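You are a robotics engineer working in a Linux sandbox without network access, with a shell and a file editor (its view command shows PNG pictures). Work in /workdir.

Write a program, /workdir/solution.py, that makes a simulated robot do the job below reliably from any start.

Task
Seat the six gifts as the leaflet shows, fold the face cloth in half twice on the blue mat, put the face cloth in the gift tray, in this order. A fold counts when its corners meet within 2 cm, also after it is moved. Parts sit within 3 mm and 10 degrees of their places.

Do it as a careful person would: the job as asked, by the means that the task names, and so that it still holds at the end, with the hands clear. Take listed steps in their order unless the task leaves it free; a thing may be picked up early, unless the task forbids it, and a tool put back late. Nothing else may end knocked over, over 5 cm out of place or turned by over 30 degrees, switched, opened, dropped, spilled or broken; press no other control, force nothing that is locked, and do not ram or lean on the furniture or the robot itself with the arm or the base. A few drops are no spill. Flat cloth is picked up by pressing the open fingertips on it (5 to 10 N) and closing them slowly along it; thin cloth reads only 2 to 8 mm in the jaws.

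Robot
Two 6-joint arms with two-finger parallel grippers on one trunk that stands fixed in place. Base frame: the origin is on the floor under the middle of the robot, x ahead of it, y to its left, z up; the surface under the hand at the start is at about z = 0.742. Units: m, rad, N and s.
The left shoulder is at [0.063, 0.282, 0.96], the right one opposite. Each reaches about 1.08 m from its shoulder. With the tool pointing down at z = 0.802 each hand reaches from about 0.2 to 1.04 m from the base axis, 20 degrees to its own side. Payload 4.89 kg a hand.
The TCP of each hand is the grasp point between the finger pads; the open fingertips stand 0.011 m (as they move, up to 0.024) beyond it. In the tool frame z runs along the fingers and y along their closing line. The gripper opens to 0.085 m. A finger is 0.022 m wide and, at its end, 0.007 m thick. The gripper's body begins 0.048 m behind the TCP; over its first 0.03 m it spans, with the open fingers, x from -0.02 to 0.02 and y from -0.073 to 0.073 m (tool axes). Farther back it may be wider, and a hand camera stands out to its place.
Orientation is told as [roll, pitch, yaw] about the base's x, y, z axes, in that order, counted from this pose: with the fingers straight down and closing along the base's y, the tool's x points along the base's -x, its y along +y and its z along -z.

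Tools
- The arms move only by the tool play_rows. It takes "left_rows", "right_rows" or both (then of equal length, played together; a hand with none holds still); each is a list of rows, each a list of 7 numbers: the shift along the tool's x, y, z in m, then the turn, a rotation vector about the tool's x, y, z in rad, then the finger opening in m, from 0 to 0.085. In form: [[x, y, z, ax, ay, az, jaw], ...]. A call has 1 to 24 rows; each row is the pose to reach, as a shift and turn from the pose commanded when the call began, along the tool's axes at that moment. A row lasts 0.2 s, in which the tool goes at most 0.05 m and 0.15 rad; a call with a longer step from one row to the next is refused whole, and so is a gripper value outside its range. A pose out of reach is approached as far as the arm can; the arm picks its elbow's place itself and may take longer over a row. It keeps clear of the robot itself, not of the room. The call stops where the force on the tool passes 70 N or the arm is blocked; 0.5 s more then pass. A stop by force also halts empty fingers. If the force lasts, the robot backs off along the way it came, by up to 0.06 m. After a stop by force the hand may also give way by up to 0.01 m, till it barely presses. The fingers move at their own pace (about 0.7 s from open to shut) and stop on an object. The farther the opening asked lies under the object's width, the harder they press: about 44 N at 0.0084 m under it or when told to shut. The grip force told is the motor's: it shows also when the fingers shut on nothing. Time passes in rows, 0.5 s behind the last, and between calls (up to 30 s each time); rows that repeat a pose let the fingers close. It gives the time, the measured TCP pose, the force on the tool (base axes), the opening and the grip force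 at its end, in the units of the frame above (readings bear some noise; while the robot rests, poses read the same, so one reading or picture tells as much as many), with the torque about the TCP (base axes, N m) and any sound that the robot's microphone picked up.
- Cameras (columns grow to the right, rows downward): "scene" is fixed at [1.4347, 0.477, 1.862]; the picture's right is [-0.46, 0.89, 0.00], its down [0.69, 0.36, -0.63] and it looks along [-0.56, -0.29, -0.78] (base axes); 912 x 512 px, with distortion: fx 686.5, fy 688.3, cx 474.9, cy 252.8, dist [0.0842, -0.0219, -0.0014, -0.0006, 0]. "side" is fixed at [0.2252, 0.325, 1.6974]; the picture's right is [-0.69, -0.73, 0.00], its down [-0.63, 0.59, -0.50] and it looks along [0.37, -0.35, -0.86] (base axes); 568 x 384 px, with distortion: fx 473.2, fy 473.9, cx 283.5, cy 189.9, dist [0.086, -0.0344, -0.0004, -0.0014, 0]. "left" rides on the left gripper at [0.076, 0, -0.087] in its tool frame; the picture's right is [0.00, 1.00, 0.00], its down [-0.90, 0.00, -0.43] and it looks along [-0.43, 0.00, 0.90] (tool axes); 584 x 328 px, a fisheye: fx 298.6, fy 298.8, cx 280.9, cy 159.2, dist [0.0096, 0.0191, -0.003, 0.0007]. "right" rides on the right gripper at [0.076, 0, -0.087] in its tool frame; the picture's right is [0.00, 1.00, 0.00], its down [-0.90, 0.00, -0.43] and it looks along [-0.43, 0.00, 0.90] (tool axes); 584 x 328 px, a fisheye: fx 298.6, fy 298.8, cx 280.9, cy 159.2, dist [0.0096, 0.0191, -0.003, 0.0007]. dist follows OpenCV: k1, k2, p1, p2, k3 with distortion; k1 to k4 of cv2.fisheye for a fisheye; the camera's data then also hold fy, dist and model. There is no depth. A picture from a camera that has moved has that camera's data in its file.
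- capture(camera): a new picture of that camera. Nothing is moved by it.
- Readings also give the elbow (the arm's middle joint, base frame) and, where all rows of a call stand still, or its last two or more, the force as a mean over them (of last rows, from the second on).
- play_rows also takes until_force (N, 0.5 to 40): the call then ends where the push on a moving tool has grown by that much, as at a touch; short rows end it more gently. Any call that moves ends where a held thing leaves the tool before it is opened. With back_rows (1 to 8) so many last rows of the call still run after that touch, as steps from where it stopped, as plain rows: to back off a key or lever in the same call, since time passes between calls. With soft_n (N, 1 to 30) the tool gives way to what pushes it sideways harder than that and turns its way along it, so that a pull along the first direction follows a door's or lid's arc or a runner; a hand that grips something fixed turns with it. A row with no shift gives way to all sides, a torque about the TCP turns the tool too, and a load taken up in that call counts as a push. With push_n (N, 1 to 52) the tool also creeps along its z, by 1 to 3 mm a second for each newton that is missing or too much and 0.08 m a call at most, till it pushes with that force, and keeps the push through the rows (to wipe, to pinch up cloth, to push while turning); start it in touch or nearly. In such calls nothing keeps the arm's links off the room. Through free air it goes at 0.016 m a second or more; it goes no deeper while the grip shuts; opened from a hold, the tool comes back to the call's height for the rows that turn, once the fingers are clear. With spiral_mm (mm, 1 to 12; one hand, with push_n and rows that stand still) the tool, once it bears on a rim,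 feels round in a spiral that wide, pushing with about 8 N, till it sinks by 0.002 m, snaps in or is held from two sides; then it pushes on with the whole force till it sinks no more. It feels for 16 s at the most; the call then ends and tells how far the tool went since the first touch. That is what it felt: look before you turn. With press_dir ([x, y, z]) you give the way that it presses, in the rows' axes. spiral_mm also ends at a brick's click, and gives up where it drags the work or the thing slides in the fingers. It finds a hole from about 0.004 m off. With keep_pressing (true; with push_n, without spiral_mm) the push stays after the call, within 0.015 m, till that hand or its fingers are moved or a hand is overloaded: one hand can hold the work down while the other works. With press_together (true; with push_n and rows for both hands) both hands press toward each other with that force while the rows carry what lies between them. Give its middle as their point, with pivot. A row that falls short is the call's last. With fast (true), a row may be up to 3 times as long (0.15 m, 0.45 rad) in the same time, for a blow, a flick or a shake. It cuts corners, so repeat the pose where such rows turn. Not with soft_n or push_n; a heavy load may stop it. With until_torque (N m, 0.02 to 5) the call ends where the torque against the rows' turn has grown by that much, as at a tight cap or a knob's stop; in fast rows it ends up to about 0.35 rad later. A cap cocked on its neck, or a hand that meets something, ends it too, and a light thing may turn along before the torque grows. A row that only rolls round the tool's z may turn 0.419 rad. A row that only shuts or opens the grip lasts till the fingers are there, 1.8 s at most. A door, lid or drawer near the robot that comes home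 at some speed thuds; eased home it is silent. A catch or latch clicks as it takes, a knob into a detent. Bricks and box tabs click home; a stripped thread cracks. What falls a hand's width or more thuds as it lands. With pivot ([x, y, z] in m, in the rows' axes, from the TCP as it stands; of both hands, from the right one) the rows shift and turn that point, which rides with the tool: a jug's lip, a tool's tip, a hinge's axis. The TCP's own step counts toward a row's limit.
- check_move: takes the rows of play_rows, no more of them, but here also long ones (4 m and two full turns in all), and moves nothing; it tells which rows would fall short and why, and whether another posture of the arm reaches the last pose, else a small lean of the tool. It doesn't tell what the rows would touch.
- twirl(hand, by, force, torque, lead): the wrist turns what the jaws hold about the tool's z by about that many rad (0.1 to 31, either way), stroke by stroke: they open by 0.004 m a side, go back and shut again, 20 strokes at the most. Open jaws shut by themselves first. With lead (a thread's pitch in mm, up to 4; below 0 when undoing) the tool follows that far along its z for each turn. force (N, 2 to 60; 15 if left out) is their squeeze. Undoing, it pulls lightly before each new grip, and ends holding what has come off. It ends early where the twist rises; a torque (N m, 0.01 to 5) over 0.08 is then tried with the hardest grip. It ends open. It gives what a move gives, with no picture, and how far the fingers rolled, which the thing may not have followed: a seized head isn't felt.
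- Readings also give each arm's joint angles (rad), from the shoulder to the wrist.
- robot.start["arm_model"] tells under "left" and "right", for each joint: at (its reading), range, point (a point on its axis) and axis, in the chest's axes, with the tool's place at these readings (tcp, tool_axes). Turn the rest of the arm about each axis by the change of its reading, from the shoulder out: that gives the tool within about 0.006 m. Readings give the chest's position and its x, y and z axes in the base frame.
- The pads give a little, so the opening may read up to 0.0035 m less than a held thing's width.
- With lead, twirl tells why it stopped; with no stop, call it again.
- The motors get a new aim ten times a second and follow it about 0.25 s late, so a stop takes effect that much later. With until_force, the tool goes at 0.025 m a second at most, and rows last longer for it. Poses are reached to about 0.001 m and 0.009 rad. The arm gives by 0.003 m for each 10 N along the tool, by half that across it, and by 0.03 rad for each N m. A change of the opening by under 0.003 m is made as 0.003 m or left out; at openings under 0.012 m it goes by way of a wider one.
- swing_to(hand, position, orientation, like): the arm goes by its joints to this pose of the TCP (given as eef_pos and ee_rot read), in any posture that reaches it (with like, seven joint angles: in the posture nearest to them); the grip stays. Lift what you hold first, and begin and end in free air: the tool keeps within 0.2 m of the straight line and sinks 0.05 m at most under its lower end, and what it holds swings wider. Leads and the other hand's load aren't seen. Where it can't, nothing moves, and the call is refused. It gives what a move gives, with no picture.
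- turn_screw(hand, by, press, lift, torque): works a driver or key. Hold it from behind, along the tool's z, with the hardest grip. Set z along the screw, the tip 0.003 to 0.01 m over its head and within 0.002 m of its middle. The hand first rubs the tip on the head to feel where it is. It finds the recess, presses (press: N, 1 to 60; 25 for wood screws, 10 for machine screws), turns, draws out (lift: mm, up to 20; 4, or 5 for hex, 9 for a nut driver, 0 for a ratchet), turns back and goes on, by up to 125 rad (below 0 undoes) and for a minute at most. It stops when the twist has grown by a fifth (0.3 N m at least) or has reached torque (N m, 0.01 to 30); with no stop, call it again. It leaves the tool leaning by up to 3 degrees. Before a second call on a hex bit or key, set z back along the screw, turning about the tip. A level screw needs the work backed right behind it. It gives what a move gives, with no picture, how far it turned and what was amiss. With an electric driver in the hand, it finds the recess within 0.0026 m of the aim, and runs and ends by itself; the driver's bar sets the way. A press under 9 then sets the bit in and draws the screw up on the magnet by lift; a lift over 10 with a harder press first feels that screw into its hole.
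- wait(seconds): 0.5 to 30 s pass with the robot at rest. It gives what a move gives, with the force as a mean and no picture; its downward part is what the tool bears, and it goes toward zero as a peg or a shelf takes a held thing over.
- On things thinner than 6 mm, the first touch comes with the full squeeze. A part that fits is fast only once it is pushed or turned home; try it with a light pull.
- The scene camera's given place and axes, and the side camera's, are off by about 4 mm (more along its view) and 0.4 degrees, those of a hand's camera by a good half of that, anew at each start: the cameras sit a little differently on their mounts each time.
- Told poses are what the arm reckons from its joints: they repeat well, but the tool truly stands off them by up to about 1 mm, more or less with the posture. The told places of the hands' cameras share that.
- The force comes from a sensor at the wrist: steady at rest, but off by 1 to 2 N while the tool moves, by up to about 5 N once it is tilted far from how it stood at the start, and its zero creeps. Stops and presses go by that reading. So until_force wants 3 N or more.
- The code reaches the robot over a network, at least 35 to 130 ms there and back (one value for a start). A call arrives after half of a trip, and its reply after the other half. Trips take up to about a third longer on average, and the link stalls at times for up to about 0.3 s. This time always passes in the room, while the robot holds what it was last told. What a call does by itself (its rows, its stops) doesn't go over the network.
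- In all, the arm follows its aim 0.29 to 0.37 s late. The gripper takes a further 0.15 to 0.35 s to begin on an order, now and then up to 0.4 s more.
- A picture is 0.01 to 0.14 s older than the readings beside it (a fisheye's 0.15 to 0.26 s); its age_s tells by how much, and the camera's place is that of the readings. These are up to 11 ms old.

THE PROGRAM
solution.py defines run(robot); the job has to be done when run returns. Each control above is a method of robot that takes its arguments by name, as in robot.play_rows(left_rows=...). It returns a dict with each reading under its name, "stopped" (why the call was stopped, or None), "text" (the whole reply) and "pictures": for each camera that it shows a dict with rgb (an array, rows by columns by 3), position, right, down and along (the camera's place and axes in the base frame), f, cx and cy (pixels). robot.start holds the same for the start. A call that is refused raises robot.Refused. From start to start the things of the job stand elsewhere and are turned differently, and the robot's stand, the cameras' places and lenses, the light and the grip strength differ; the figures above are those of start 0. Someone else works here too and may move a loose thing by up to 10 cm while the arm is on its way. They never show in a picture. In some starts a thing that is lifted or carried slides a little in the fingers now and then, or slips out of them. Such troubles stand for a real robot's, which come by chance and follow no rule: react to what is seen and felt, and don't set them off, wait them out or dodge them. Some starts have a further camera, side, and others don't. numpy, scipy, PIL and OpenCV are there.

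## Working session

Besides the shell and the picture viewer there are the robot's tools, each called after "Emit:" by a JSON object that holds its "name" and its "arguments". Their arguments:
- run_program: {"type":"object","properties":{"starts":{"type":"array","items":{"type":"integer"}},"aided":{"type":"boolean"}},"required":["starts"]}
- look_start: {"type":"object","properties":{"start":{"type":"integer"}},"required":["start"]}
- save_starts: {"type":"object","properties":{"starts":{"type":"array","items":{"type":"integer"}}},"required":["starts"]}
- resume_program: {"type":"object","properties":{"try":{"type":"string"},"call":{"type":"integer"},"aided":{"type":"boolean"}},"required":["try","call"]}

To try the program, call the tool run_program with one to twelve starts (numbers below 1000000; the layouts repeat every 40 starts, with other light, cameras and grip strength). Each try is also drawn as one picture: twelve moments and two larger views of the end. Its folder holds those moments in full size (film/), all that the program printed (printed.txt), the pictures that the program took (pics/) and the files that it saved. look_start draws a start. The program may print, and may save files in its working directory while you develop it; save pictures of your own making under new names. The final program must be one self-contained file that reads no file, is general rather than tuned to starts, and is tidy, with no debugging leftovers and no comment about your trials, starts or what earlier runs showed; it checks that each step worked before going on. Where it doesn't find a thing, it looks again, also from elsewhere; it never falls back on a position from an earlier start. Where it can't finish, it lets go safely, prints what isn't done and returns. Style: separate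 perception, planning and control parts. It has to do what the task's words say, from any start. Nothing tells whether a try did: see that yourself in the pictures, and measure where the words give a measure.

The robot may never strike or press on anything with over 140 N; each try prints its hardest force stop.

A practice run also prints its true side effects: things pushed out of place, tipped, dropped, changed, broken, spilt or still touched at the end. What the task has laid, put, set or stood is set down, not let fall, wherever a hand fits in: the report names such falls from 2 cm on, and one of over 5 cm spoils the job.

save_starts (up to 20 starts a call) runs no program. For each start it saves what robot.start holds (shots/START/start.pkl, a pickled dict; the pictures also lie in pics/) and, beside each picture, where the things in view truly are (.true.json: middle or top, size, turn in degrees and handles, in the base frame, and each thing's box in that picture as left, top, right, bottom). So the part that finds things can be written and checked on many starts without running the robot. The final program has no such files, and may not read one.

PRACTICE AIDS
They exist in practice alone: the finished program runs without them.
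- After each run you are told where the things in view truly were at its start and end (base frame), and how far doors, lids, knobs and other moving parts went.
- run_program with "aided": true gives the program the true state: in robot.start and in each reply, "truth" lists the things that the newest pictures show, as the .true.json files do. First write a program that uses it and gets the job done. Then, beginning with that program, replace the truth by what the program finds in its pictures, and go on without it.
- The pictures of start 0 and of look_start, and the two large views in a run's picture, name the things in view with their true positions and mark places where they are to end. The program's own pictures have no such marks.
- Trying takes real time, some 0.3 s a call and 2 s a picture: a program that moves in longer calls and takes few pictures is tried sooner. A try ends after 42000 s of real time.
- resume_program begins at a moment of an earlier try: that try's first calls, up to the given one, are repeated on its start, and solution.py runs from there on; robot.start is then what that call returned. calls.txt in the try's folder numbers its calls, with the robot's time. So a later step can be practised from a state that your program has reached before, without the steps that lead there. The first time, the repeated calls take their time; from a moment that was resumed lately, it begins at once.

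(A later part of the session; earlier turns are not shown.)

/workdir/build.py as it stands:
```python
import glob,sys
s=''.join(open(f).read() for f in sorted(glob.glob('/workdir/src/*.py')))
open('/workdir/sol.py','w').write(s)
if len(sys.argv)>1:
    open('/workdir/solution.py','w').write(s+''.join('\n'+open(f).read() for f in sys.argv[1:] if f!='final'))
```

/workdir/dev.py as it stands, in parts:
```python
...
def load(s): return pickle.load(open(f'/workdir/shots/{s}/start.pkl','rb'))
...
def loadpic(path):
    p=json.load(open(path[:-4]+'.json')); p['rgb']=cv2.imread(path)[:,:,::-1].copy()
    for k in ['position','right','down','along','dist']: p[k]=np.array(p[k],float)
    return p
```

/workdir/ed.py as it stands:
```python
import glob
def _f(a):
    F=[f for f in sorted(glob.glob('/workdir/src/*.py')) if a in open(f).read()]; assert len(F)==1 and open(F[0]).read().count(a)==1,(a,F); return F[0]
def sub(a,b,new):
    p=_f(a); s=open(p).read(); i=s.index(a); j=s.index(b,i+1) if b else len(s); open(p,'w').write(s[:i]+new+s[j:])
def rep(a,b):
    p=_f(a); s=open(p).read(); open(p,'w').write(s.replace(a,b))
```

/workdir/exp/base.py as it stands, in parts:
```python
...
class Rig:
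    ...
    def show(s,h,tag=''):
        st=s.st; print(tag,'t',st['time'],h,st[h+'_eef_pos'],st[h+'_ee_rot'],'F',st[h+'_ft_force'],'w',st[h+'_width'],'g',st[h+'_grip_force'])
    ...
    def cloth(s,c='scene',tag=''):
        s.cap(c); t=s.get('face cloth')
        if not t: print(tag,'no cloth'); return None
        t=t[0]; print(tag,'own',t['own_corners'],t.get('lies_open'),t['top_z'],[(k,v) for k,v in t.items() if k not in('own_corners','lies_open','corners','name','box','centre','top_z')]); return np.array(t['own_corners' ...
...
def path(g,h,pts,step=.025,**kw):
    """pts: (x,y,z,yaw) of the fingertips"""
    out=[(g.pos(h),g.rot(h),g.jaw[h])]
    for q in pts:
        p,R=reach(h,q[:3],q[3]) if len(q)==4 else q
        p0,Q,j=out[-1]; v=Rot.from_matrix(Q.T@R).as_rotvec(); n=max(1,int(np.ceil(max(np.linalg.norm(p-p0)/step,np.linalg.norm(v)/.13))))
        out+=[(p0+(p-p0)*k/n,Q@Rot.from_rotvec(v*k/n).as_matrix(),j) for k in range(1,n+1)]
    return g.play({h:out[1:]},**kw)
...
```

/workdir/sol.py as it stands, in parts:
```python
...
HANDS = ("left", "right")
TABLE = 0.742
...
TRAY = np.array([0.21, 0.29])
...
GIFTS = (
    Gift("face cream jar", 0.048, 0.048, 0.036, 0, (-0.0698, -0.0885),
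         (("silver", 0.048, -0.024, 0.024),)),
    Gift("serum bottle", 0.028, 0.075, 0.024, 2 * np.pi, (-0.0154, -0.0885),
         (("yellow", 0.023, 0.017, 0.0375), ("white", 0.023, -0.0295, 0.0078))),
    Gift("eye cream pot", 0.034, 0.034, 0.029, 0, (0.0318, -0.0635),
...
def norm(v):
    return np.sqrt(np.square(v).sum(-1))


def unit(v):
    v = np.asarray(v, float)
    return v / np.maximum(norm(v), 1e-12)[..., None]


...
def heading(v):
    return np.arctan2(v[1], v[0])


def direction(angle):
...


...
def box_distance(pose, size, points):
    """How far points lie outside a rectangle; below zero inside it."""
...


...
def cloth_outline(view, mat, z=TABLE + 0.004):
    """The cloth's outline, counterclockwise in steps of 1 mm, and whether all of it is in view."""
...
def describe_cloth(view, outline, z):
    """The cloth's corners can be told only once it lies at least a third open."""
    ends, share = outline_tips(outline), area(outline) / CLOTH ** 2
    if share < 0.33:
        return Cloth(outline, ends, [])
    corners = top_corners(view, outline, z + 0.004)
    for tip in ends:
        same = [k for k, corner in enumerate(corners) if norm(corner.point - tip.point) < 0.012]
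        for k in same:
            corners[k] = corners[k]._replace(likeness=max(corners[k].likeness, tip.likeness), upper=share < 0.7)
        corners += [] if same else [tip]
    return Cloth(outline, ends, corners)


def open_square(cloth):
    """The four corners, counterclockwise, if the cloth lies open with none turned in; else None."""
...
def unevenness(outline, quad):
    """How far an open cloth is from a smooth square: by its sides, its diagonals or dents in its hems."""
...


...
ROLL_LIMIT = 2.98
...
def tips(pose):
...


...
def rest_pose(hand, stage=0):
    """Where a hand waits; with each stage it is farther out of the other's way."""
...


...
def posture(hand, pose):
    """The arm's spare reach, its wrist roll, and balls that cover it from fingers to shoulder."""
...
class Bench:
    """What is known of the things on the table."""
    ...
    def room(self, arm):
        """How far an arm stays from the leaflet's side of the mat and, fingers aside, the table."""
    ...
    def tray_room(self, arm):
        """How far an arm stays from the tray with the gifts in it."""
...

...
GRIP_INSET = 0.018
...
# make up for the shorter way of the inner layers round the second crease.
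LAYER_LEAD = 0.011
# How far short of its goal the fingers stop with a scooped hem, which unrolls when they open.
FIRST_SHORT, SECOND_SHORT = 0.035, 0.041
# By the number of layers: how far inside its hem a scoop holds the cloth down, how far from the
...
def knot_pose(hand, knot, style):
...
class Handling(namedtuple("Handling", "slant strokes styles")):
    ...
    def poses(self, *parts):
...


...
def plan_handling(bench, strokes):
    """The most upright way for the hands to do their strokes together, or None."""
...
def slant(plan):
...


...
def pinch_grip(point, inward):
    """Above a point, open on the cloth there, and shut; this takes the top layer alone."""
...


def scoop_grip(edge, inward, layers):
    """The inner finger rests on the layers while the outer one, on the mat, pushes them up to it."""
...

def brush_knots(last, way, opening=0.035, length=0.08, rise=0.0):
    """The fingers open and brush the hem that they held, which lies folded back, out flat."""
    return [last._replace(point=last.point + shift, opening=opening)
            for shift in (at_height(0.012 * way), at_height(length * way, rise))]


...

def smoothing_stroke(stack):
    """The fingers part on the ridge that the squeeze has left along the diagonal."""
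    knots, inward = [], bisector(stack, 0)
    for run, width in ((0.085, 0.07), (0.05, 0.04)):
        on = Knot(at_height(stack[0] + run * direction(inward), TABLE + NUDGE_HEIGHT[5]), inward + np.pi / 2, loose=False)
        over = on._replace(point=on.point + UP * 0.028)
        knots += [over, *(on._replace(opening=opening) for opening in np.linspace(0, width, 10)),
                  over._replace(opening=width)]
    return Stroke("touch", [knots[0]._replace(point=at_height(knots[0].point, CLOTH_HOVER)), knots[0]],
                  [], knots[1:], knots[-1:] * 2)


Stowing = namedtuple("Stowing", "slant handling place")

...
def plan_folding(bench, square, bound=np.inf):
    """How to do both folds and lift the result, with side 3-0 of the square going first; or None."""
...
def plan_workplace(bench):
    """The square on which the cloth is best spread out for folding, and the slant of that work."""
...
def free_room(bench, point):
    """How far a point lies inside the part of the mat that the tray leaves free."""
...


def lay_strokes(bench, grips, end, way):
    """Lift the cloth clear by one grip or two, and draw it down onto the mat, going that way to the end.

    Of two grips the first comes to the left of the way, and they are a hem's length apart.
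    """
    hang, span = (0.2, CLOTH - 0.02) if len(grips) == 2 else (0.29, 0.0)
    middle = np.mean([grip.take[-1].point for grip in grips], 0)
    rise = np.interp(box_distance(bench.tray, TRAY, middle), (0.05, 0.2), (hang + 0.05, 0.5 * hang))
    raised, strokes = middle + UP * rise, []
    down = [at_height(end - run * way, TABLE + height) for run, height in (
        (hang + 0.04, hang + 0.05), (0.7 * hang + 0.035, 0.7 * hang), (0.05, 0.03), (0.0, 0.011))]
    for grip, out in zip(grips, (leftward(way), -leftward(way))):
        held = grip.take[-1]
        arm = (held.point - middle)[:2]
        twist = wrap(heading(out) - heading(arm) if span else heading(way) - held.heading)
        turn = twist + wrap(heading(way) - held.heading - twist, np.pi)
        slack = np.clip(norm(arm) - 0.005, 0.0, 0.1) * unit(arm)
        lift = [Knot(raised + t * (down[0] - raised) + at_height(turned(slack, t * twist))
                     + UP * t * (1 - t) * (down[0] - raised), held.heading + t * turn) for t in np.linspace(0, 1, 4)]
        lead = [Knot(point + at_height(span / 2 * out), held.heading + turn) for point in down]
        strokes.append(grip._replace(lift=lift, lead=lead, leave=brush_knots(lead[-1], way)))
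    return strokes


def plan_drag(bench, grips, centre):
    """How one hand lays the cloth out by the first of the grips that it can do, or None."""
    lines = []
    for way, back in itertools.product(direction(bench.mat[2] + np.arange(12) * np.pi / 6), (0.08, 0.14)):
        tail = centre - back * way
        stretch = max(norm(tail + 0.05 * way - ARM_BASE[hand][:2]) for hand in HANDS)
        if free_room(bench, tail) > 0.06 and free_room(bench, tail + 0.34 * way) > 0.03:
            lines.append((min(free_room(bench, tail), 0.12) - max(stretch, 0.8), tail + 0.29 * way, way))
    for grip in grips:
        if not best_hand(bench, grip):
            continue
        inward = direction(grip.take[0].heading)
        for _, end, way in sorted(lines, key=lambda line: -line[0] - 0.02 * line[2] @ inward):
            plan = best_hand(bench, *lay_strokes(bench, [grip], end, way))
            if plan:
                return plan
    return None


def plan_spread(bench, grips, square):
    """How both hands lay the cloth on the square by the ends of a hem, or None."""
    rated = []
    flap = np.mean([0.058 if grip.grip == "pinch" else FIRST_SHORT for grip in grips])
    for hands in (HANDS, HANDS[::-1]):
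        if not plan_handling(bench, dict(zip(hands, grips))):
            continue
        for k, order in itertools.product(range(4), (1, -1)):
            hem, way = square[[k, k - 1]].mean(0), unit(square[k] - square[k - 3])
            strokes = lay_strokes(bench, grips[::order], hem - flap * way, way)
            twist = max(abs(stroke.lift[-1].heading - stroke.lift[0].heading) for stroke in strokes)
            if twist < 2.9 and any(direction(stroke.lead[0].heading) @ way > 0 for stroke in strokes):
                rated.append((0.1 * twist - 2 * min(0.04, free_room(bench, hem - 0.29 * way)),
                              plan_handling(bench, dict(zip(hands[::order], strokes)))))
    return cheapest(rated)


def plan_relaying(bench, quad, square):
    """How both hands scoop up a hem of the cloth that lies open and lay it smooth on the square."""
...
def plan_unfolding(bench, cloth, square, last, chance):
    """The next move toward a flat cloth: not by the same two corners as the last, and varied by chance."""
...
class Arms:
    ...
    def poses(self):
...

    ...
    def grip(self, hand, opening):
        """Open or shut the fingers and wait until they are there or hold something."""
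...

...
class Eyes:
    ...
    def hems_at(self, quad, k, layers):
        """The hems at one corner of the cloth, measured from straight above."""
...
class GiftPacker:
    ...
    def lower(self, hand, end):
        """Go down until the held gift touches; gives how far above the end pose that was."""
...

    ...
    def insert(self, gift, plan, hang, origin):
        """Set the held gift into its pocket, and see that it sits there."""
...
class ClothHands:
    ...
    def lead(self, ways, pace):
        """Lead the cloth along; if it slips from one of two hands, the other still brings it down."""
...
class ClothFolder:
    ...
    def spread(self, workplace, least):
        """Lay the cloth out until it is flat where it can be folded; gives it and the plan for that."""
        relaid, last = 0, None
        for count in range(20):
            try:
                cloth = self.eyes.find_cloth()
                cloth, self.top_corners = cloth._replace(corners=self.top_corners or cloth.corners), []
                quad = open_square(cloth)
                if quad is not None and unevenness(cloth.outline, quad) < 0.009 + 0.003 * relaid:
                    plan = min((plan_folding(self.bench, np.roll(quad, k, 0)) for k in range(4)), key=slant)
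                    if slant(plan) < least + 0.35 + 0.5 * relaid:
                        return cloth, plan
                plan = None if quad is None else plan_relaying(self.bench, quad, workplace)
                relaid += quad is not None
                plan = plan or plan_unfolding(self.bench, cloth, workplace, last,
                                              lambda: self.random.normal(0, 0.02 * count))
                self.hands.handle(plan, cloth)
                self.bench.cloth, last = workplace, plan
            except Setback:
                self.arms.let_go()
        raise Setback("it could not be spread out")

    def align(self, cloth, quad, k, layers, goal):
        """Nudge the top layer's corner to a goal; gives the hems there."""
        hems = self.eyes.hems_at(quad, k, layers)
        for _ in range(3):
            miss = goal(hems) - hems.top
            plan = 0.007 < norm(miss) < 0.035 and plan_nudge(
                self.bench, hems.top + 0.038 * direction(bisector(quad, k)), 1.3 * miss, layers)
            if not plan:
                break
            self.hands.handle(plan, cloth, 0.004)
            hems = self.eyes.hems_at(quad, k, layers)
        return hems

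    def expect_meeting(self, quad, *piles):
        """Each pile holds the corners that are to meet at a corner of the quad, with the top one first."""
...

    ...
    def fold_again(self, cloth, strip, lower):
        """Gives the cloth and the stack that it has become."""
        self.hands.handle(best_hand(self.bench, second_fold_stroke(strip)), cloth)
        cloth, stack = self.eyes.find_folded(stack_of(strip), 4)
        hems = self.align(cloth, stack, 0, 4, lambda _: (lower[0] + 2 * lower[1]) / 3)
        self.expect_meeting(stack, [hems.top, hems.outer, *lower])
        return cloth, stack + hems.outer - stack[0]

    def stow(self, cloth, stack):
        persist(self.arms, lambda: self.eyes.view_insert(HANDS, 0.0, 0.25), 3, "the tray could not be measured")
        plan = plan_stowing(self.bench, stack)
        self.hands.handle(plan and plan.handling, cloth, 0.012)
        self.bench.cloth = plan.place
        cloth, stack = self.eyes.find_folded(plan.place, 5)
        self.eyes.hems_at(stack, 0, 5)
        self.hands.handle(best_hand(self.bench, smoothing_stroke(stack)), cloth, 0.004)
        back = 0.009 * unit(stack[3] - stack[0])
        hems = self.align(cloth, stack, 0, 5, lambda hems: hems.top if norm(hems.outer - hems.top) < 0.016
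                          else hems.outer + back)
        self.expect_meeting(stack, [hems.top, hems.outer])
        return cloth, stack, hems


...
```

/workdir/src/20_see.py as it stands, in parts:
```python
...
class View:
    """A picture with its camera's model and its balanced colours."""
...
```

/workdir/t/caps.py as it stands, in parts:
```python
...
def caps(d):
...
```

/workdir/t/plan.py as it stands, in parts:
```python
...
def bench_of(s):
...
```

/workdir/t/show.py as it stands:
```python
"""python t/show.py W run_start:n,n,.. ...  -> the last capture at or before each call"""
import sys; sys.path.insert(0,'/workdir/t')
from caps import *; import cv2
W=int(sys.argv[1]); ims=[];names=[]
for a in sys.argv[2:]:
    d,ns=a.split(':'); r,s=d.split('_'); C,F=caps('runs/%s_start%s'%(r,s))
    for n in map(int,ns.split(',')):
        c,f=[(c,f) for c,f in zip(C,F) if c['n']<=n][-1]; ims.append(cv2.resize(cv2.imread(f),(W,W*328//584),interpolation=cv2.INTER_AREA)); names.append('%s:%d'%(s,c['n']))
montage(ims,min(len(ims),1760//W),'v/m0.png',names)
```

View /workdir/v/m0.png

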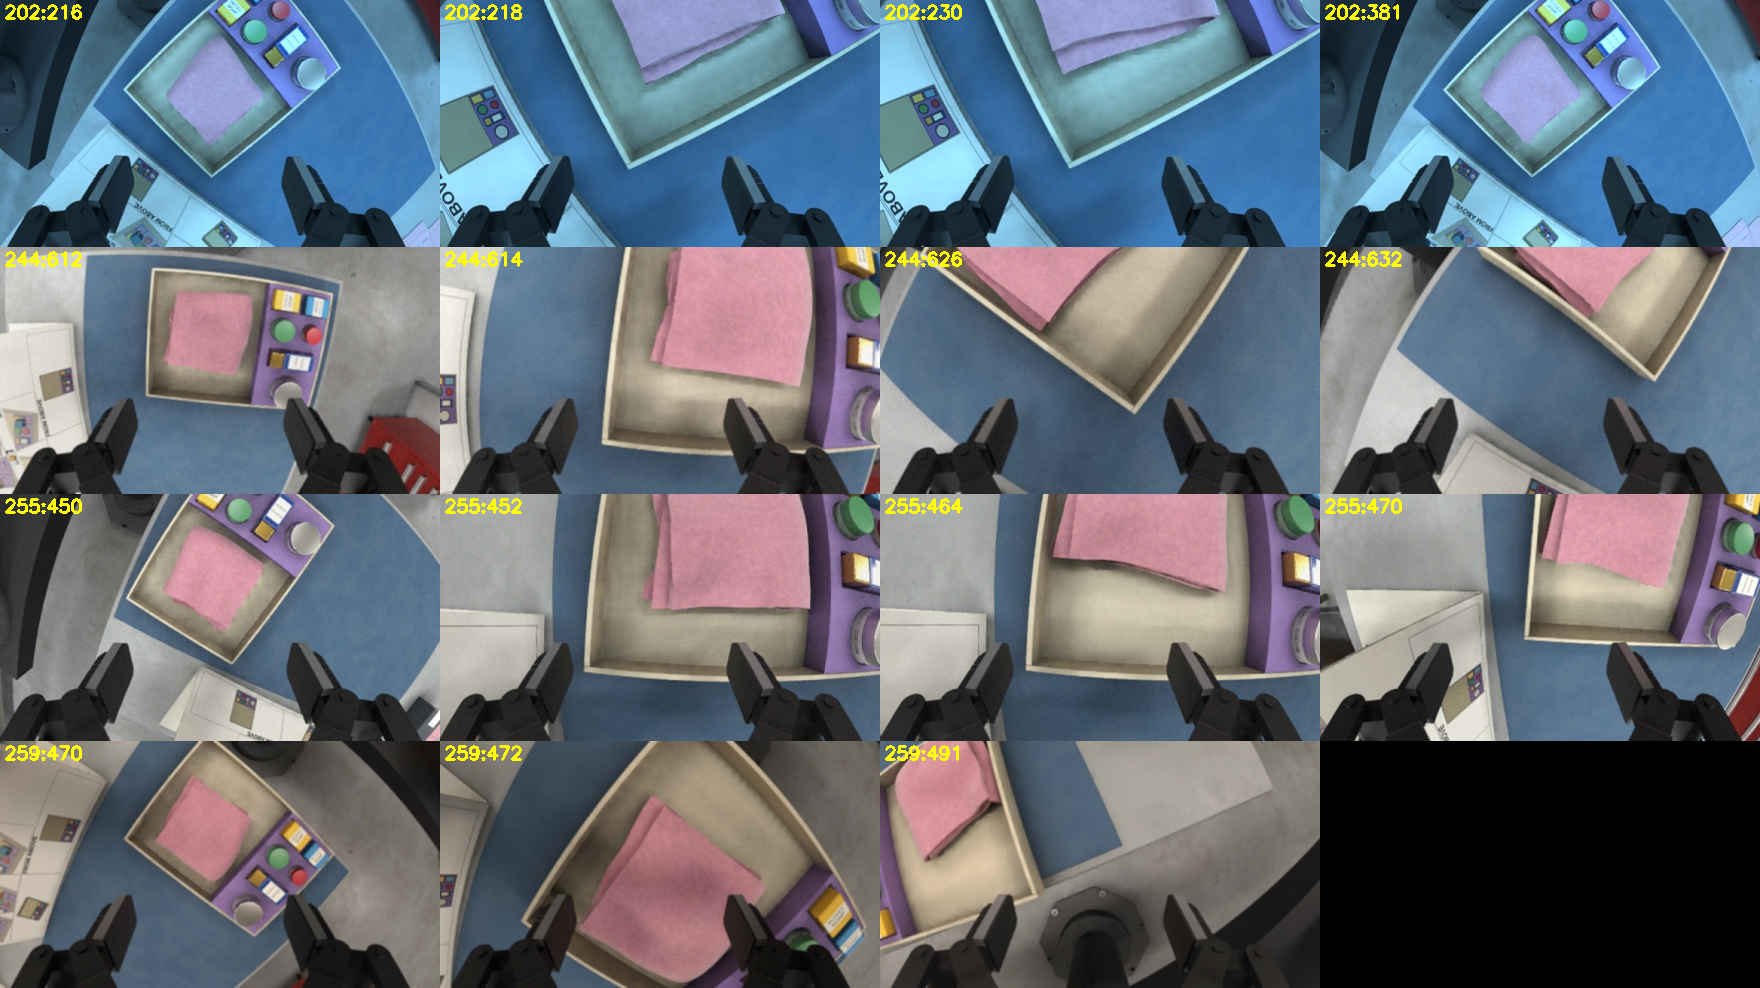

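```bash
cd /workdir && cat sq.py; awk -F'[][ ]' '$2>=290 && $2<=380' runs/051_start259/log.txt | cut -c1-170; python sq.py 051_start259
```

```text
"""sequence of spreading states with grips drawn: python sq.py run_start ..."""
import sys,glob,os,re
sys.path.insert(0,'/workdir/t')
from caps import *; from dev import *; from sol import *
S=float(os.environ.get("S",.42)); N=int(os.environ.get('N',10)); px=1760//N; ims=[]
for a in sys.argv[1:]:
  for d in sorted(glob.glob('runs/%s*'%a)):
    C,F=caps(d); F=F[-len(C):]; L=open(d+'/log.txt').read().split('\n')
    for c,f in zip(C,F):
        k=[i for i,l in enumerate(L) if l.startswith('[%d '%c['n']) and '] cloth' in l]
        if not k: continue
        nxt=list(itertools.takewhile(lambda l:'] cloth' not in l,L[k[0]+1:])); txt=' '.join(nxt)
        if re.search(r'\] +(F1|F2|END)',nxt[0] if nxt else ''): continue
        p=loadpic(f); t=get(c['truth'] or [],'face cloth'); ol=cloth_outline(View(p,None,c['mount'],c['width']),c['mat'])[0]
        o=np.array([*(ol.min(0)+ol.max(0))/2,.746]); r=S/px; im=rect(p,o,[0,-1,0],[-1,0,0],S,S,r)[:px,:px].copy(); U=lambda k:(int((o[1]-k[1])/r+px/2),int((o[0]-k[0])/r+px/2))
        for j,k in enumerate(t[0]['own_corners'] if t else []): cv2.circle(im,U(k),2,(0,255,0),-1); cv2.putText(im,str(j),U(k),0,.4,(0,0,0),1)
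        aim=' '.join('%s:%s'%m for l in nxt if 'aim' in l for m in re.findall(r"'., (\d), (\d+)",l.replace("'r'","'r").replace("'l'","'l")))
        w=' '.join(m for l in nxt if 'pinch [' in l or 'scoop [' in l or 'grope [' in l for m in re.findall(r"'[lr]', ([\d.]+)",l))
        cv2.putText(im,d[-3:]+':%d '%c['n']+aim,(2,12),0,.42,(0,255,255),1); cv2.putText(im,('S ' if 'scoop' in txt else 'G ' if 'grope' in txt else '')+w+''.join(' t'+x for x in re.findall(r'taut (\d+)',txt))+(' SLIP' if 'left the' in txt else ' !'+txt.split('!!')[1][:12] if '!!' in txt else ''),(2,px-5),0,.42,(0,255,255),1); ims.append(cv2.resize(im,(px,px)))
ims=eval('ims[%s]'%os.environ.get('R',':'))
cv2.imwrite('v/m0.png',np.vstack([np.hstack(ims[i:i+N]+[np.zeros_like(ims[0])]*(N-len(ims[i:i+N]))) for i in range(0,len(ims),N)])); print(len(ims))
[290 t635] cloth area 0.39 true 0.36 sides [ 16 211  57 160] diag [208 162] cand 1:3/0.7 1:113/0.4 0:1/0.5 2:13/0.8
[292 t641]    aim [('l', 2, 19)]
[295 t650]    grope [('l', 3.9, 17, 'tilt 0.60')]
[302 t667] cloth area 0.53 true 0.52 sides [185 241 246 192] diag [358  14] cand 1:1/0.8 0:3/0.5 3:2/0.5 2:4/0.9
[305 t679]    aim [('r', 1, 11), ('l', 2, 19)]
[310 t692]    grope [('r', 6.2, 19, 'tilt 0.15'), ('l', 3.9, 21, 'tilt 0.30')]
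[312 t699]    taut 226 [3.9, 2.1] [4 6] [1, 1]
[320 t716] cloth area 0.51 true 0.50 sides [253 235 236 250] diag [367  16] cand 1:0/0.8 2:3/0.9 0:3/0.8
[323 t726]    aim [('l', 3, 35), ('r', 0, 20)]
[326 t734]    pinch [('l', 12.1, 23, 'tilt 0.00')]
[329 t742]    grope [('r', 4.7, 22, 'tilt 0.15')]
[331 t748]    taut 216 [2.4, 1.6] [9 4] [1, 1]
[339 t766] tray lost
[339 t766] cloth area 0.51 true 0.51 sides [231 236 247 230] diag [357  12] cand 1:2/0.8 3:6/0.6 2:2/0.8 0:3/0.9
[342 t776]    aim [('l', 1, 33), ('r', 2, 22)]
[345 t784]    pinch [('l', 10.5, 26, 'tilt 0.00')]
[348 t792]    grope [('r', 11.7, 28, 'tilt 0.00')]
[350 t798]    taut 216 [2.9, 1.7] [ 9 12] [1, 1]
[358 t816] cloth area 0.51 true 0.49 sides [249 225 233 247] diag [351  11] cand 3:2/0.9 0:5/0.9 2:0/0.9
[363 t832]    aim [('r', 2, 22), ('l', 1, 37)]
[366 t839]    pinch [('l', 6.6, 15, 'tilt 0.00')]
[369 t848]    grope [('r', 5.9, 21, 'tilt 0.00')]
[371 t855]    taut 209 [3.2, 2.1] [5 6] [0, 1]
[379 t872] cloth area 0.95 true 0.91 sides [258 255 216 250] diag [349 342] cand 1:5/0.9 2:1/0.9 0:4/0.9 3:2/0.8
12
```

View /workdir/v/m0.png

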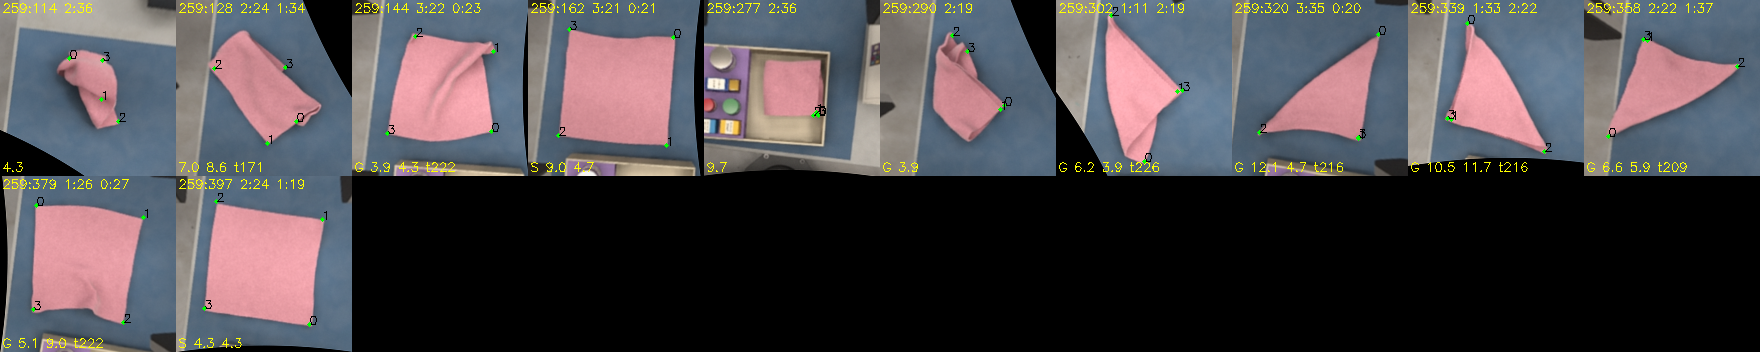

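```bash
cd /workdir && python sq.py 051_start222 051_start255
```

```text
42
```

View /workdir/v/m0.png

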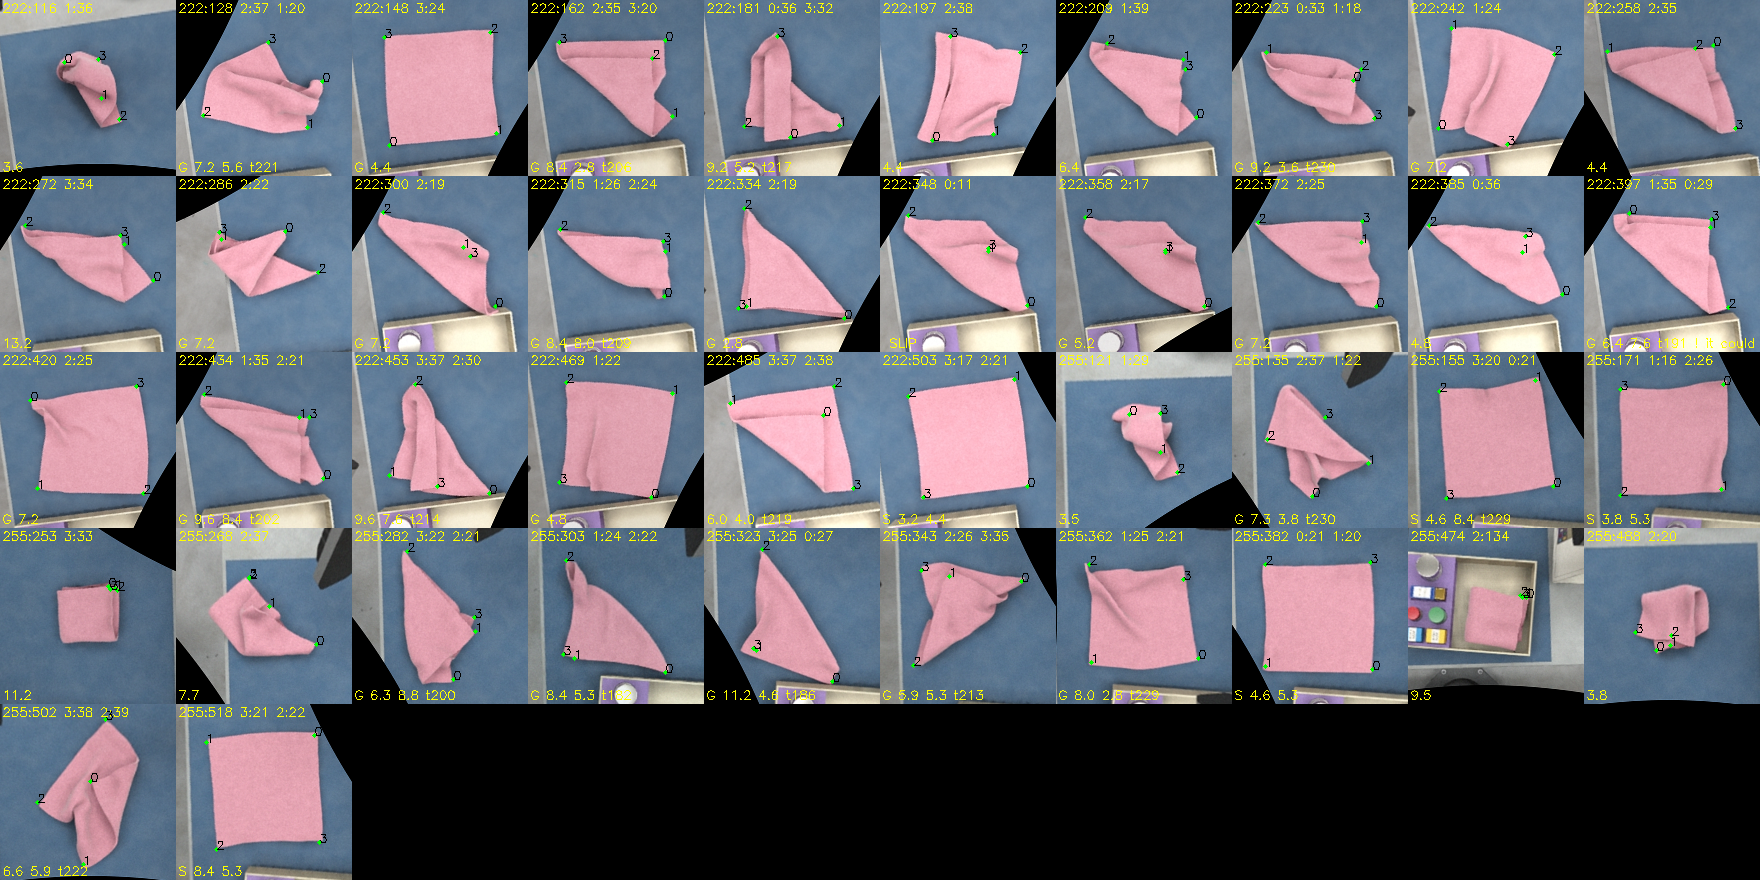

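```bash
cd /workdir && cat > t/st.py <<'EOF'
import sys; sys.path.insert(0,'/workdir/t')
from caps import *; from sol import *; import sol
np.set_printoptions(precision=3,suppress=True,linewidth=200)
def state(r,s,n):
    d='runs/%s_start%s'%(r,s); C,F=caps(d); c,f=[(c,f) for c,f in zip(C,F) if c['n']==n][0]; st=pickle.load(open(d+'/state%d.pkl'%n,'rb'))
    b=Bench(); b.mat,b.tray,b.leaflet_sides,b.cloth=st['mat'],st['tray'],st['leaf'],st['cloth']; b.seated=set(GIFTS)
    v=View(loadpic(f),None,c['mount'],c['width']); ol=cloth_outline(v,b.mat)[0]; return b,describe_cloth(v,ol,TABLE+.004),c
EOF
cat > /tmp/a.py <<'EOF'
import sys; sys.path.insert(0,'/workdir/t')
from st import *
C,F=caps('runs/051_start259')
for c in C:
    if 270<c['n']<345: print(c['n'],c['tray'],[(t['centre'][:2],round(np.radians(t['yaw']),3)) for t in c['truth'] if t['name']=='gift tray' and 'centre' in t])
b,cl,c=state('051',259,302); w,l=plan_workplace(b); p=plan_unfolding(b,cl,w,None,lambda:0); print(w)
for h,P in p.poses('lift','lead','leave').items(): print(h,p.styles[h],[(tips(x).round(3).tolist(),round(b.tray_room(posture(h,x)),3)) for x in P[-4:]])
for n in (148,420,469):
    b,cl,c=state('051',222,n); w,l=plan_workplace(b); q=open_square(cl); print(n,None if q is None else q.round(3).tolist(),w.round(3).tolist())
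    q=np.array([t for t in c['truth'] if t['name']=='face cloth'][0]['own_corners'])[:,:2]; q=q if cv2.contourArea(np.float32(q),True)>0 else q[::-1]
    print(' fold',[slant(plan_folding(b,np.roll(q,k,0))) for k in range(4)])
    for a,e in zip(q,np.roll(q,-1,0)):
        i=GRIP_INSET*unit(e-a); G=[scoop_grip(p,heading(e-a)+np.pi/2,1) for p in (a+i,e-i)]
        print('  ',a,e,box_distance(b.tray,TRAY,np.array([a,e])),[[slant(plan_handling(b,{h:g})) for h in HANDS] for g in G],[slant(plan_handling(b,dict(zip(H,G)))) for H in (HANDS,HANDS[::-1])],slant(plan_spread(b,G,w)))
EOF
python /tmp/a.py
```

```text
272 [0.459 0.018 3.074] [([0.46, 0.018], np.float64(3.072))]
277 [0.459 0.018 3.074] [([0.46, 0.018], np.float64(3.072))]
280 [0.459 0.018 3.074] [([0.46, 0.018], np.float64(3.072))]
290 [0.459 0.018 3.074] [([0.46, 0.018], np.float64(3.072))]
292 [0.458 0.019 3.075] [([0.46, 0.018], np.float64(3.072))]
302 [0.458 0.019 3.075] [([0.46, 0.018], np.float64(3.072))]
305 [0.457 0.017 3.073] [([0.46, 0.018], np.float64(3.072))]
320 [0.457 0.017 3.073] [([0.433, 0.026], np.float64(2.967))]
323 [0.43  0.025 2.973] [([0.433, 0.026], np.float64(2.967))]
339 [0.43  0.025 2.973] [([0.433, 0.026], np.float64(2.967))]
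342 [0.43  0.025 2.973] [([0.433, 0.026], np.float64(2.967))]
[[ 0.603 -0.063]
 [ 0.852 -0.091]
 [ 0.88   0.158]
 [ 0.631  0.186]]
right (-1, -0.15) [([0.689, -0.062, 0.774], np.float64(0.098)), ([0.639, -0.057, 0.755], np.float64(0.051)), ([0.627, -0.056, 0.755], np.float64(0.034)), ([0.56, -0.048, 0.755], np.float64(0.004))]
left (1, 0.3) [([0.715, 0.166, 0.775], np.float64(0.092)), ([0.665, 0.172, 0.756], np.float64(0.04)), ([0.653, 0.173, 0.756], np.float64(0.027)), ([0.585, 0.181, 0.756], np.float64(0.003))]
148 [[0.952, 0.04], [0.937, 0.295], [0.68, 0.281], [0.707, 0.025]] [[0.671, 0.259], [0.706, 0.011], [0.953, 0.046], [0.918, 0.294]]
 fold [0.6, inf, inf, inf]
   [0.68  0.281] [0.709 0.025] [0.056 0.053] [[0.0, 0.15], [0.0, 0.0]] [0.0, inf] inf
   [0.709 0.025] [0.948 0.04 ] [0.053 0.292] [[0.0, 0.0], [0.3, inf]] [inf, inf] inf
   [0.948 0.04 ] [0.937 0.294] [0.292 0.312] [[inf, inf], [0.15, inf]] [inf, inf] inf
   [0.937 0.294] [0.68  0.281] [0.312 0.056] [[0.0, inf], [0.0, 0.3]] [0.3, inf] inf
420 None [[0.671, 0.259], [0.706, 0.011], [0.953, 0.046], [0.918, 0.294]]
 fold [inf, inf, inf, 1.2]
   [0.907 0.294] [0.698 0.277] [0.283 0.073] [[0.0, inf], [0.0, 0.45]] [0.6, inf] inf
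   [0.698 0.277] [0.685 0.023] [0.073 0.031] [[0.0, 0.15], [0.3, 0.3]] [0.3, inf] inf
   [0.685 0.023] [0.941 0.041] [0.031 0.286] [[0.0, 0.0], [0.3, inf]] [inf, inf] inf
   [0.941 0.041] [0.907 0.294] [0.286 0.283] [[0.6, inf], [0.0, inf]] [inf, inf] inf
469 None [[0.671, 0.259], [0.706, 0.011], [0.953, 0.046], [0.918, 0.294]]
 fold [inf, inf, inf, inf]
   [0.651 0.088] [0.898 0.039] [0.003 0.243] [[0.0, 0.0], [0.0, 0.3]] [inf, inf] inf
   [0.898 0.039] [0.924 0.291] [0.243 0.299] [[0.45, inf], [0.0, inf]] [inf, inf] inf
   [0.924 0.291] [0.685 0.309] [0.299 0.065] [[0.0, inf], [0.0, 0.6]] [0.6, inf] inf
   [0.685 0.309] [0.651 0.088] [0.065 0.003] [[0.0, 0.15], [inf, inf]] [inf, inf] inf
```

```bash
cd /workdir && cat > /tmp/e.py <<'EOF'
import sys; sys.path.insert(0,'/workdir')
from ed import *
sub('def smoothing_stroke(stack):','Stowing = namedtuple','')
sub('        self.eyes.hems_at(stack, 0, 5)\n','        self.expect_meeting(stack, [hems.top, hems.outer])','''        back = 0.009 * unit(stack[3] - stack[0])
        hems = self.align(cloth, stack, 0, 5, lambda hems: hems.top if norm(hems.outer - hems.top) < 0.018
                          else hems.outer + back)
''')
rep('LAYER_LEAD = 0.011','LAYER_LEAD = 0.012')
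rep('FIRST_SHORT, SECOND_SHORT = 0.035, 0.041','FIRST_SHORT, SECOND_SHORT = 0.035, 0.039')
rep("lambda _: (lower[0] + 2 * lower[1]) / 3)","lambda _: goal)")
rep('''        hems = self.align(cloth, stack, 0, 4,''','''        along = unit(stack[0] - stack[3])
        goal = lower.mean(0) - along * ((lower[0] - lower[1]) @ along / 2 + 0.002)
        hems = self.align(cloth, stack, 0, 4,''')
rep("1.3 * miss, layers)","1.2 * miss, layers)")
sub('                quad = open_square(cloth)\n','                plan = plan or plan_unfolding','''                quad = open_square(cloth)
                plan = None if quad is None else plan_relaying(self.bench, quad, workplace)
                lenience = relaid if plan else 3
                if quad is not None and unevenness(cloth.outline, quad) < 0.009 + 0.003 * lenience:
                    folding = min((plan_folding(self.bench, np.roll(quad, k, 0)) for k in range(4)), key=slant)
                    if slant(folding) < least + 0.35 + 0.5 * lenience:
                        return cloth, folding
                relaid += quad is not None
''')
rep("        corners += [] if same else [tip]\n","        corners += [] if same else [tip._replace(upper=share < 0.6 and tip.half > 0.7)]\n")
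rep("leave=brush_knots(lead[-1], way)))","leave=brush_knots(lead[-1], way, length=flap(grip) + 0.022)))")
rep('''def brush_knots(last, way, opening=0.035, length=0.08, rise=0.0):''','''def flap(grip):
    """How much of the hem lies folded back when the cloth is laid down from this grip."""
    return 0.058 if grip.grip == "pinch" else FIRST_SHORT


def brush_knots(last, way, opening=0.035, length=0.08, rise=0.0):''')
rep('''    flap = np.mean([0.058 if grip.grip == "pinch" else FIRST_SHORT for grip in grips])
''','''    short = np.mean([flap(grip) for grip in grips])
''')
rep("hem - flap * way, way)","hem - short * way, way)")
rep('''            if twist < 2.9 and any(direction(stroke.lead[0].heading) @ way > 0 for stroke in strokes):
''','''            turns_over = any(direction(stroke.lead[0].heading) @ way > 0 for stroke in strokes)
            if twist < 2.9 and turns_over and box_distance(bench.tray, TRAY, square[[k, k - 1]] + 0.04 * way).min() > 0.03:
''')
rep("free_room(bench, tail + 0.34 * way) > 0.03:","free_room(bench, tail + 0.34 * way) > 0.03 and box_distance(bench.tray, TRAY, tail + 0.37 * way) > 0.05:")
EOF
python /tmp/e.py; python build.py; cat > /tmp/a.py <<'EOF'
import sys; sys.path.insert(0,'/workdir/t')
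from plan import *
from multiprocessing import Pool
def one(s):
    b=bench_of(s); w,l=plan_workplace(b); o=[]
    for a,e in zip(w,np.roll(w,-1,0)):
        i=GRIP_INSET*unit(e-a); G=[scoop_grip(p,heading(e-a)+np.pi/2,1) for p in (a+i,e-i)]; o.append('%.1f'%slant(plan_spread(b,G,w)))
    return '%d: %s d%.1f'%(s,' '.join(o).replace('inf','-'),slant(plan_drag(b,[pinch_grip(w.mean(0),0.)],w.mean(0))))
print(' | '.join(Pool(2).map(one,range(40))))
EOF
python /tmp/a.py
```

```text
0: 0.1 0.1 0.1 0.0 d0.0 | 1: - 0.1 0.3 0.0 d0.0 | 2: - - 0.3 0.0 d0.0 | 3: 0.1 - 0.3 0.0 d0.0 | 4: 0.1 0.1 0.3 0.0 d0.0 | 5: - - - - d0.0 | 6: - 0.3 0.1 0.0 d0.0 | 7: - 0.8 0.3 0.0 d0.0 | 8: - 0.3 0.1 0.0 d0.0 | 9: - - 0.0 0.0 d0.0 | 10: - - 0.1 0.0 d0.0 | 11: - 0.5 0.1 0.1 d0.0 | 12: - - - - d0.0 | 13: - 0.6 - - d0.0 | 14: - - - 0.1 d0.0 | 15: 0.1 0.0 0.3 0.0 d0.1 | 16: 0.1 0.1 0.1 0.0 d0.0 | 17: 0.3 0.1 0.1 0.0 d0.0 | 18: - - 0.1 0.0 d0.0 | 19: 0.1 - 0.1 0.0 d0.0 | 20: 0.1 0.1 0.1 0.0 d0.0 | 21: - - - - d0.0 | 22: 0.3 - - 0.4 d0.0 | 23: 0.4 0.1 0.1 0.0 d0.0 | 24: 0.6 0.3 0.1 0.0 d0.0 | 25: - - - 0.1 d0.1 | 26: - - - 0.1 d0.0 | 27: - 0.3 0.1 0.0 d0.0 | 28: 0.5 0.1 0.1 0.0 d0.0 | 29: 0.6 0.1 0.1 0.0 d0.0 | 30: - 0.0 0.1 0.0 d0.0 | 31: - - - 0.1 d0.0 | 32: 0.3 - - 0.0 d0.0 | 33: 0.1 - - 0.0 d0.0 | 34: 0.1 0.1 0.1 0.0 d0.0 | 35: 0.3 - 0.1 0.1 d0.0 | 36: 0.1 0.5 0.1 0.0 d0.0 | 37: 0.3 0.1 0.1 0.0 d0.0 | 38: 0.3 - - 0.0 d0.0 | 39: - 0.3 0.1 0.0 d0.0
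```

```bash
cd /workdir && cat > /tmp/b.py <<'EOF'
import sys; sys.path.insert(0,'/workdir/t')
from plan import *
def why(b,hand,stroke,style):
    other=HANDS[hand=='left']; rest=posture(other,rest_pose(other,-1)); last=None
    for nm,K in (('take',stroke.take[:2]),('lift',stroke.lift),('lead',stroke.lead),('leave',stroke.leave)):
        for i,k in enumerate(K):
            p=knot_pose(hand,k,style); a=posture(hand,p)
            for w,v in (('reach',a.slack-.008),('roll',ROLL_LIMIT-abs(a.roll)),('room',b.room(a)-.015),('tray',b.tray_room(a)-.001),('wrap',np.pi-abs(a.roll-(last or a).roll))):
                if v<0: return '%s%d:%s'%(nm,i,w)
            last=a
    return 'ok'
for s in (5,12,21,13,26):
    b=bench_of(s); w,l=plan_workplace(b); print(s,w.round(2).tolist(),box_distance(b.tray,TRAY,w),np.degrees(b.mat[2]).round())
    for j,(a,e) in enumerate(zip(w,np.roll(w,-1,0))):
        i=GRIP_INSET*unit(e-a); G=[scoop_grip(p,heading(e-a)+np.pi/2,1) for p in (a+i,e-i)]
        for H in (HANDS,HANDS[::-1]):
            if not plan_handling(b,dict(zip(H,G))): continue
            for k,order in itertools.product(range(4),(1,-1)):
                hem,way=w[[k,k-1]].mean(0),unit(w[k]-w[k-3]); S=lay_strokes(b,G[::order],hem-.035*way,way); tw=max(abs(x.lift[-1].heading-x.lift[0].heading) for x in S)
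                if tw<2.9 and any(direction(x.lead[0].heading)@way>0 for x in S):
                    print('  hem',j,'k',k,'tw %.1f'%tw,'tray %.3f'%box_distance(b.tray,TRAY,w[[k,k-1]]+.04*way).min(),[[why(b,h,x,(sd,0)) for sd in (1,-1)] for h,x in zip(H[::order],S)],slant(plan_handling(b,dict(zip(H[::order],S)))))
EOF
python /tmp/b.py
```

```text
5 [[0.56, 0.34], [0.76, 0.2], [0.91, 0.4], [0.71, 0.55]] [0.0472 0.0846 0.3295 0.2947] 39.0
  hem 3 k 1 tw 1.6 tray 0.008 [['ok', 'lift1:roll'], ['take0:reach', 'take0:reach']] inf
  hem 3 k 2 tw 0.0 tray 0.106 [['ok', 'ok'], ['take0:reach', 'take0:reach']] inf
  hem 3 k 3 tw 1.6 tray 0.334 [['ok', 'ok'], ['take0:reach', 'take0:reach']] inf
12 [[0.59, 0.08], [0.83, -0.0], [0.91, 0.23], [0.67, 0.32]] [0.0407 0.2708 0.3685 0.1477] 11.0
  hem 0 k 0 tw 1.6 tray 0.004 [['lift2:wrap', 'leave1:tray'], ['take0:roll', 'ok']] inf
  hem 0 k 2 tw 1.6 tray 0.308 [['lead3:room', 'lead3:room'], ['take0:roll', 'ok']] inf
  hem 0 k 3 tw 0.0 tray 0.178 [['ok', 'ok'], ['take0:roll', 'ok']] inf
  hem 3 k 1 tw 1.6 tray 0.025 [['ok', 'lift3:wrap'], ['ok', 'lift1:roll']] inf
  hem 3 k 2 tw 0.0 tray 0.308 [['ok', 'ok'], ['lead3:room', 'lead3:room']] inf
  hem 3 k 3 tw 1.6 tray 0.178 [['lift3:roll', 'ok'], ['lead2:room', 'lead2:room']] inf
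21 [[0.63, 0.07], [0.86, -0.04], [0.97, 0.18], [0.75, 0.29]] [0.0463 0.2625 0.3944 0.1896] 3.0
  hem 0 k 0 tw 1.6 tray 0.013 [['lift2:wrap', 'ok'], ['take0:roll', 'ok']] inf
  hem 0 k 2 tw 1.6 tray 0.301 [['lead2:room', 'lead2:room'], ['take0:roll', 'ok']] inf
  hem 0 k 3 tw 0.0 tray 0.213 [['ok', 'ok'], ['take0:roll', 'ok']] inf
  hem 3 k 1 tw 1.6 tray 0.023 [['ok', 'lift2:roll'], ['ok', 'lift1:roll']] inf
  hem 3 k 2 tw 0.0 tray 0.301 [['ok', 'ok'], ['leave1:room', 'leave1:room']] inf
  hem 3 k 3 tw 1.6 tray 0.213 [['lift3:roll', 'ok'], ['lead2:room', 'lead2:room']] inf
13 [[0.6, 0.26], [0.84, 0.18], [0.92, 0.42], [0.68, 0.49]] [0.1772 0.0479 0.2652 0.391 ] 102.0
  hem 0 k 0 tw 1.6 tray 0.203 [['lift1:wrap', 'ok'], ['take0:reach', 'take0:reach']] inf
  hem 0 k 2 tw 1.6 tray 0.027 [['ok', 'ok'], ['take0:reach', 'take0:reach']] inf
  hem 0 k 3 tw 0.0 tray 0.303 [['ok', 'ok'], ['take0:reach', 'take0:reach']] inf
  hem 0 k 0 tw 1.6 tray 0.203 [['lift2:roll', 'ok'], ['lift1:wrap', 'ok']] inf
  hem 0 k 2 tw 1.6 tray 0.027 [['lift3:reach', 'lift3:reach'], ['ok', 'ok']] inf
  hem 0 k 3 tw 0.0 tray 0.303 [['leave0:reach', 'leave0:reach'], ['lift3:roll', 'ok']] inf
  hem 1 k 0 tw 0.0 tray 0.203 [['take0:reach', 'take0:reach'], ['ok', 'ok']] 0.6
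  hem 1 k 1 tw 1.6 tray 0.014 [['take0:reach', 'take0:reach'], ['ok', 'ok']] inf
  hem 1 k 3 tw 1.6 tray 0.303 [['take0:reach', 'take0:reach'], ['lift3:roll', 'ok']] inf
  hem 3 k 1 tw 1.6 tray 0.014 [['ok', 'lift2:roll'], ['lift3:reach', 'lift1:roll']] inf
  hem 3 k 2 tw 0.0 tray 0.027 [['ok', 'ok'], ['ok', 'ok']] 0.0
  hem 3 k 3 tw 1.6 tray 0.303 [['ok', 'ok'], ['lead2:reach', 'lead2:reach']] inf
26 [[0.6, 0.06], [0.84, -0.03], [0.92, 0.21], [0.68, 0.29]] [0.0423 0.2624 0.3854 0.1711] 11.0
  hem 0 k 0 tw 1.6 tray 0.008 [['lift2:wrap', 'leave1:tray'], ['take0:roll', 'ok']] inf
  hem 0 k 2 tw 1.6 tray 0.300 [['leave1:room', 'leave1:room'], ['take0:roll', 'ok']] inf
  hem 0 k 3 tw 0.0 tray 0.194 [['ok', 'ok'], ['take0:roll', 'ok']] inf
  hem 3 k 1 tw 1.6 tray 0.022 [['ok', 'lift3:wrap'], ['ok', 'lift1:roll']] inf
  hem 3 k 2 tw 0.0 tray 0.300 [['ok', 'ok'], ['leave1:room', 'leave1:room']] 0.15
  hem 3 k 3 tw 1.6 tray 0.194 [['lift3:roll', 'ok'], ['leave1:reach', 'leave1:reach']] inf
```

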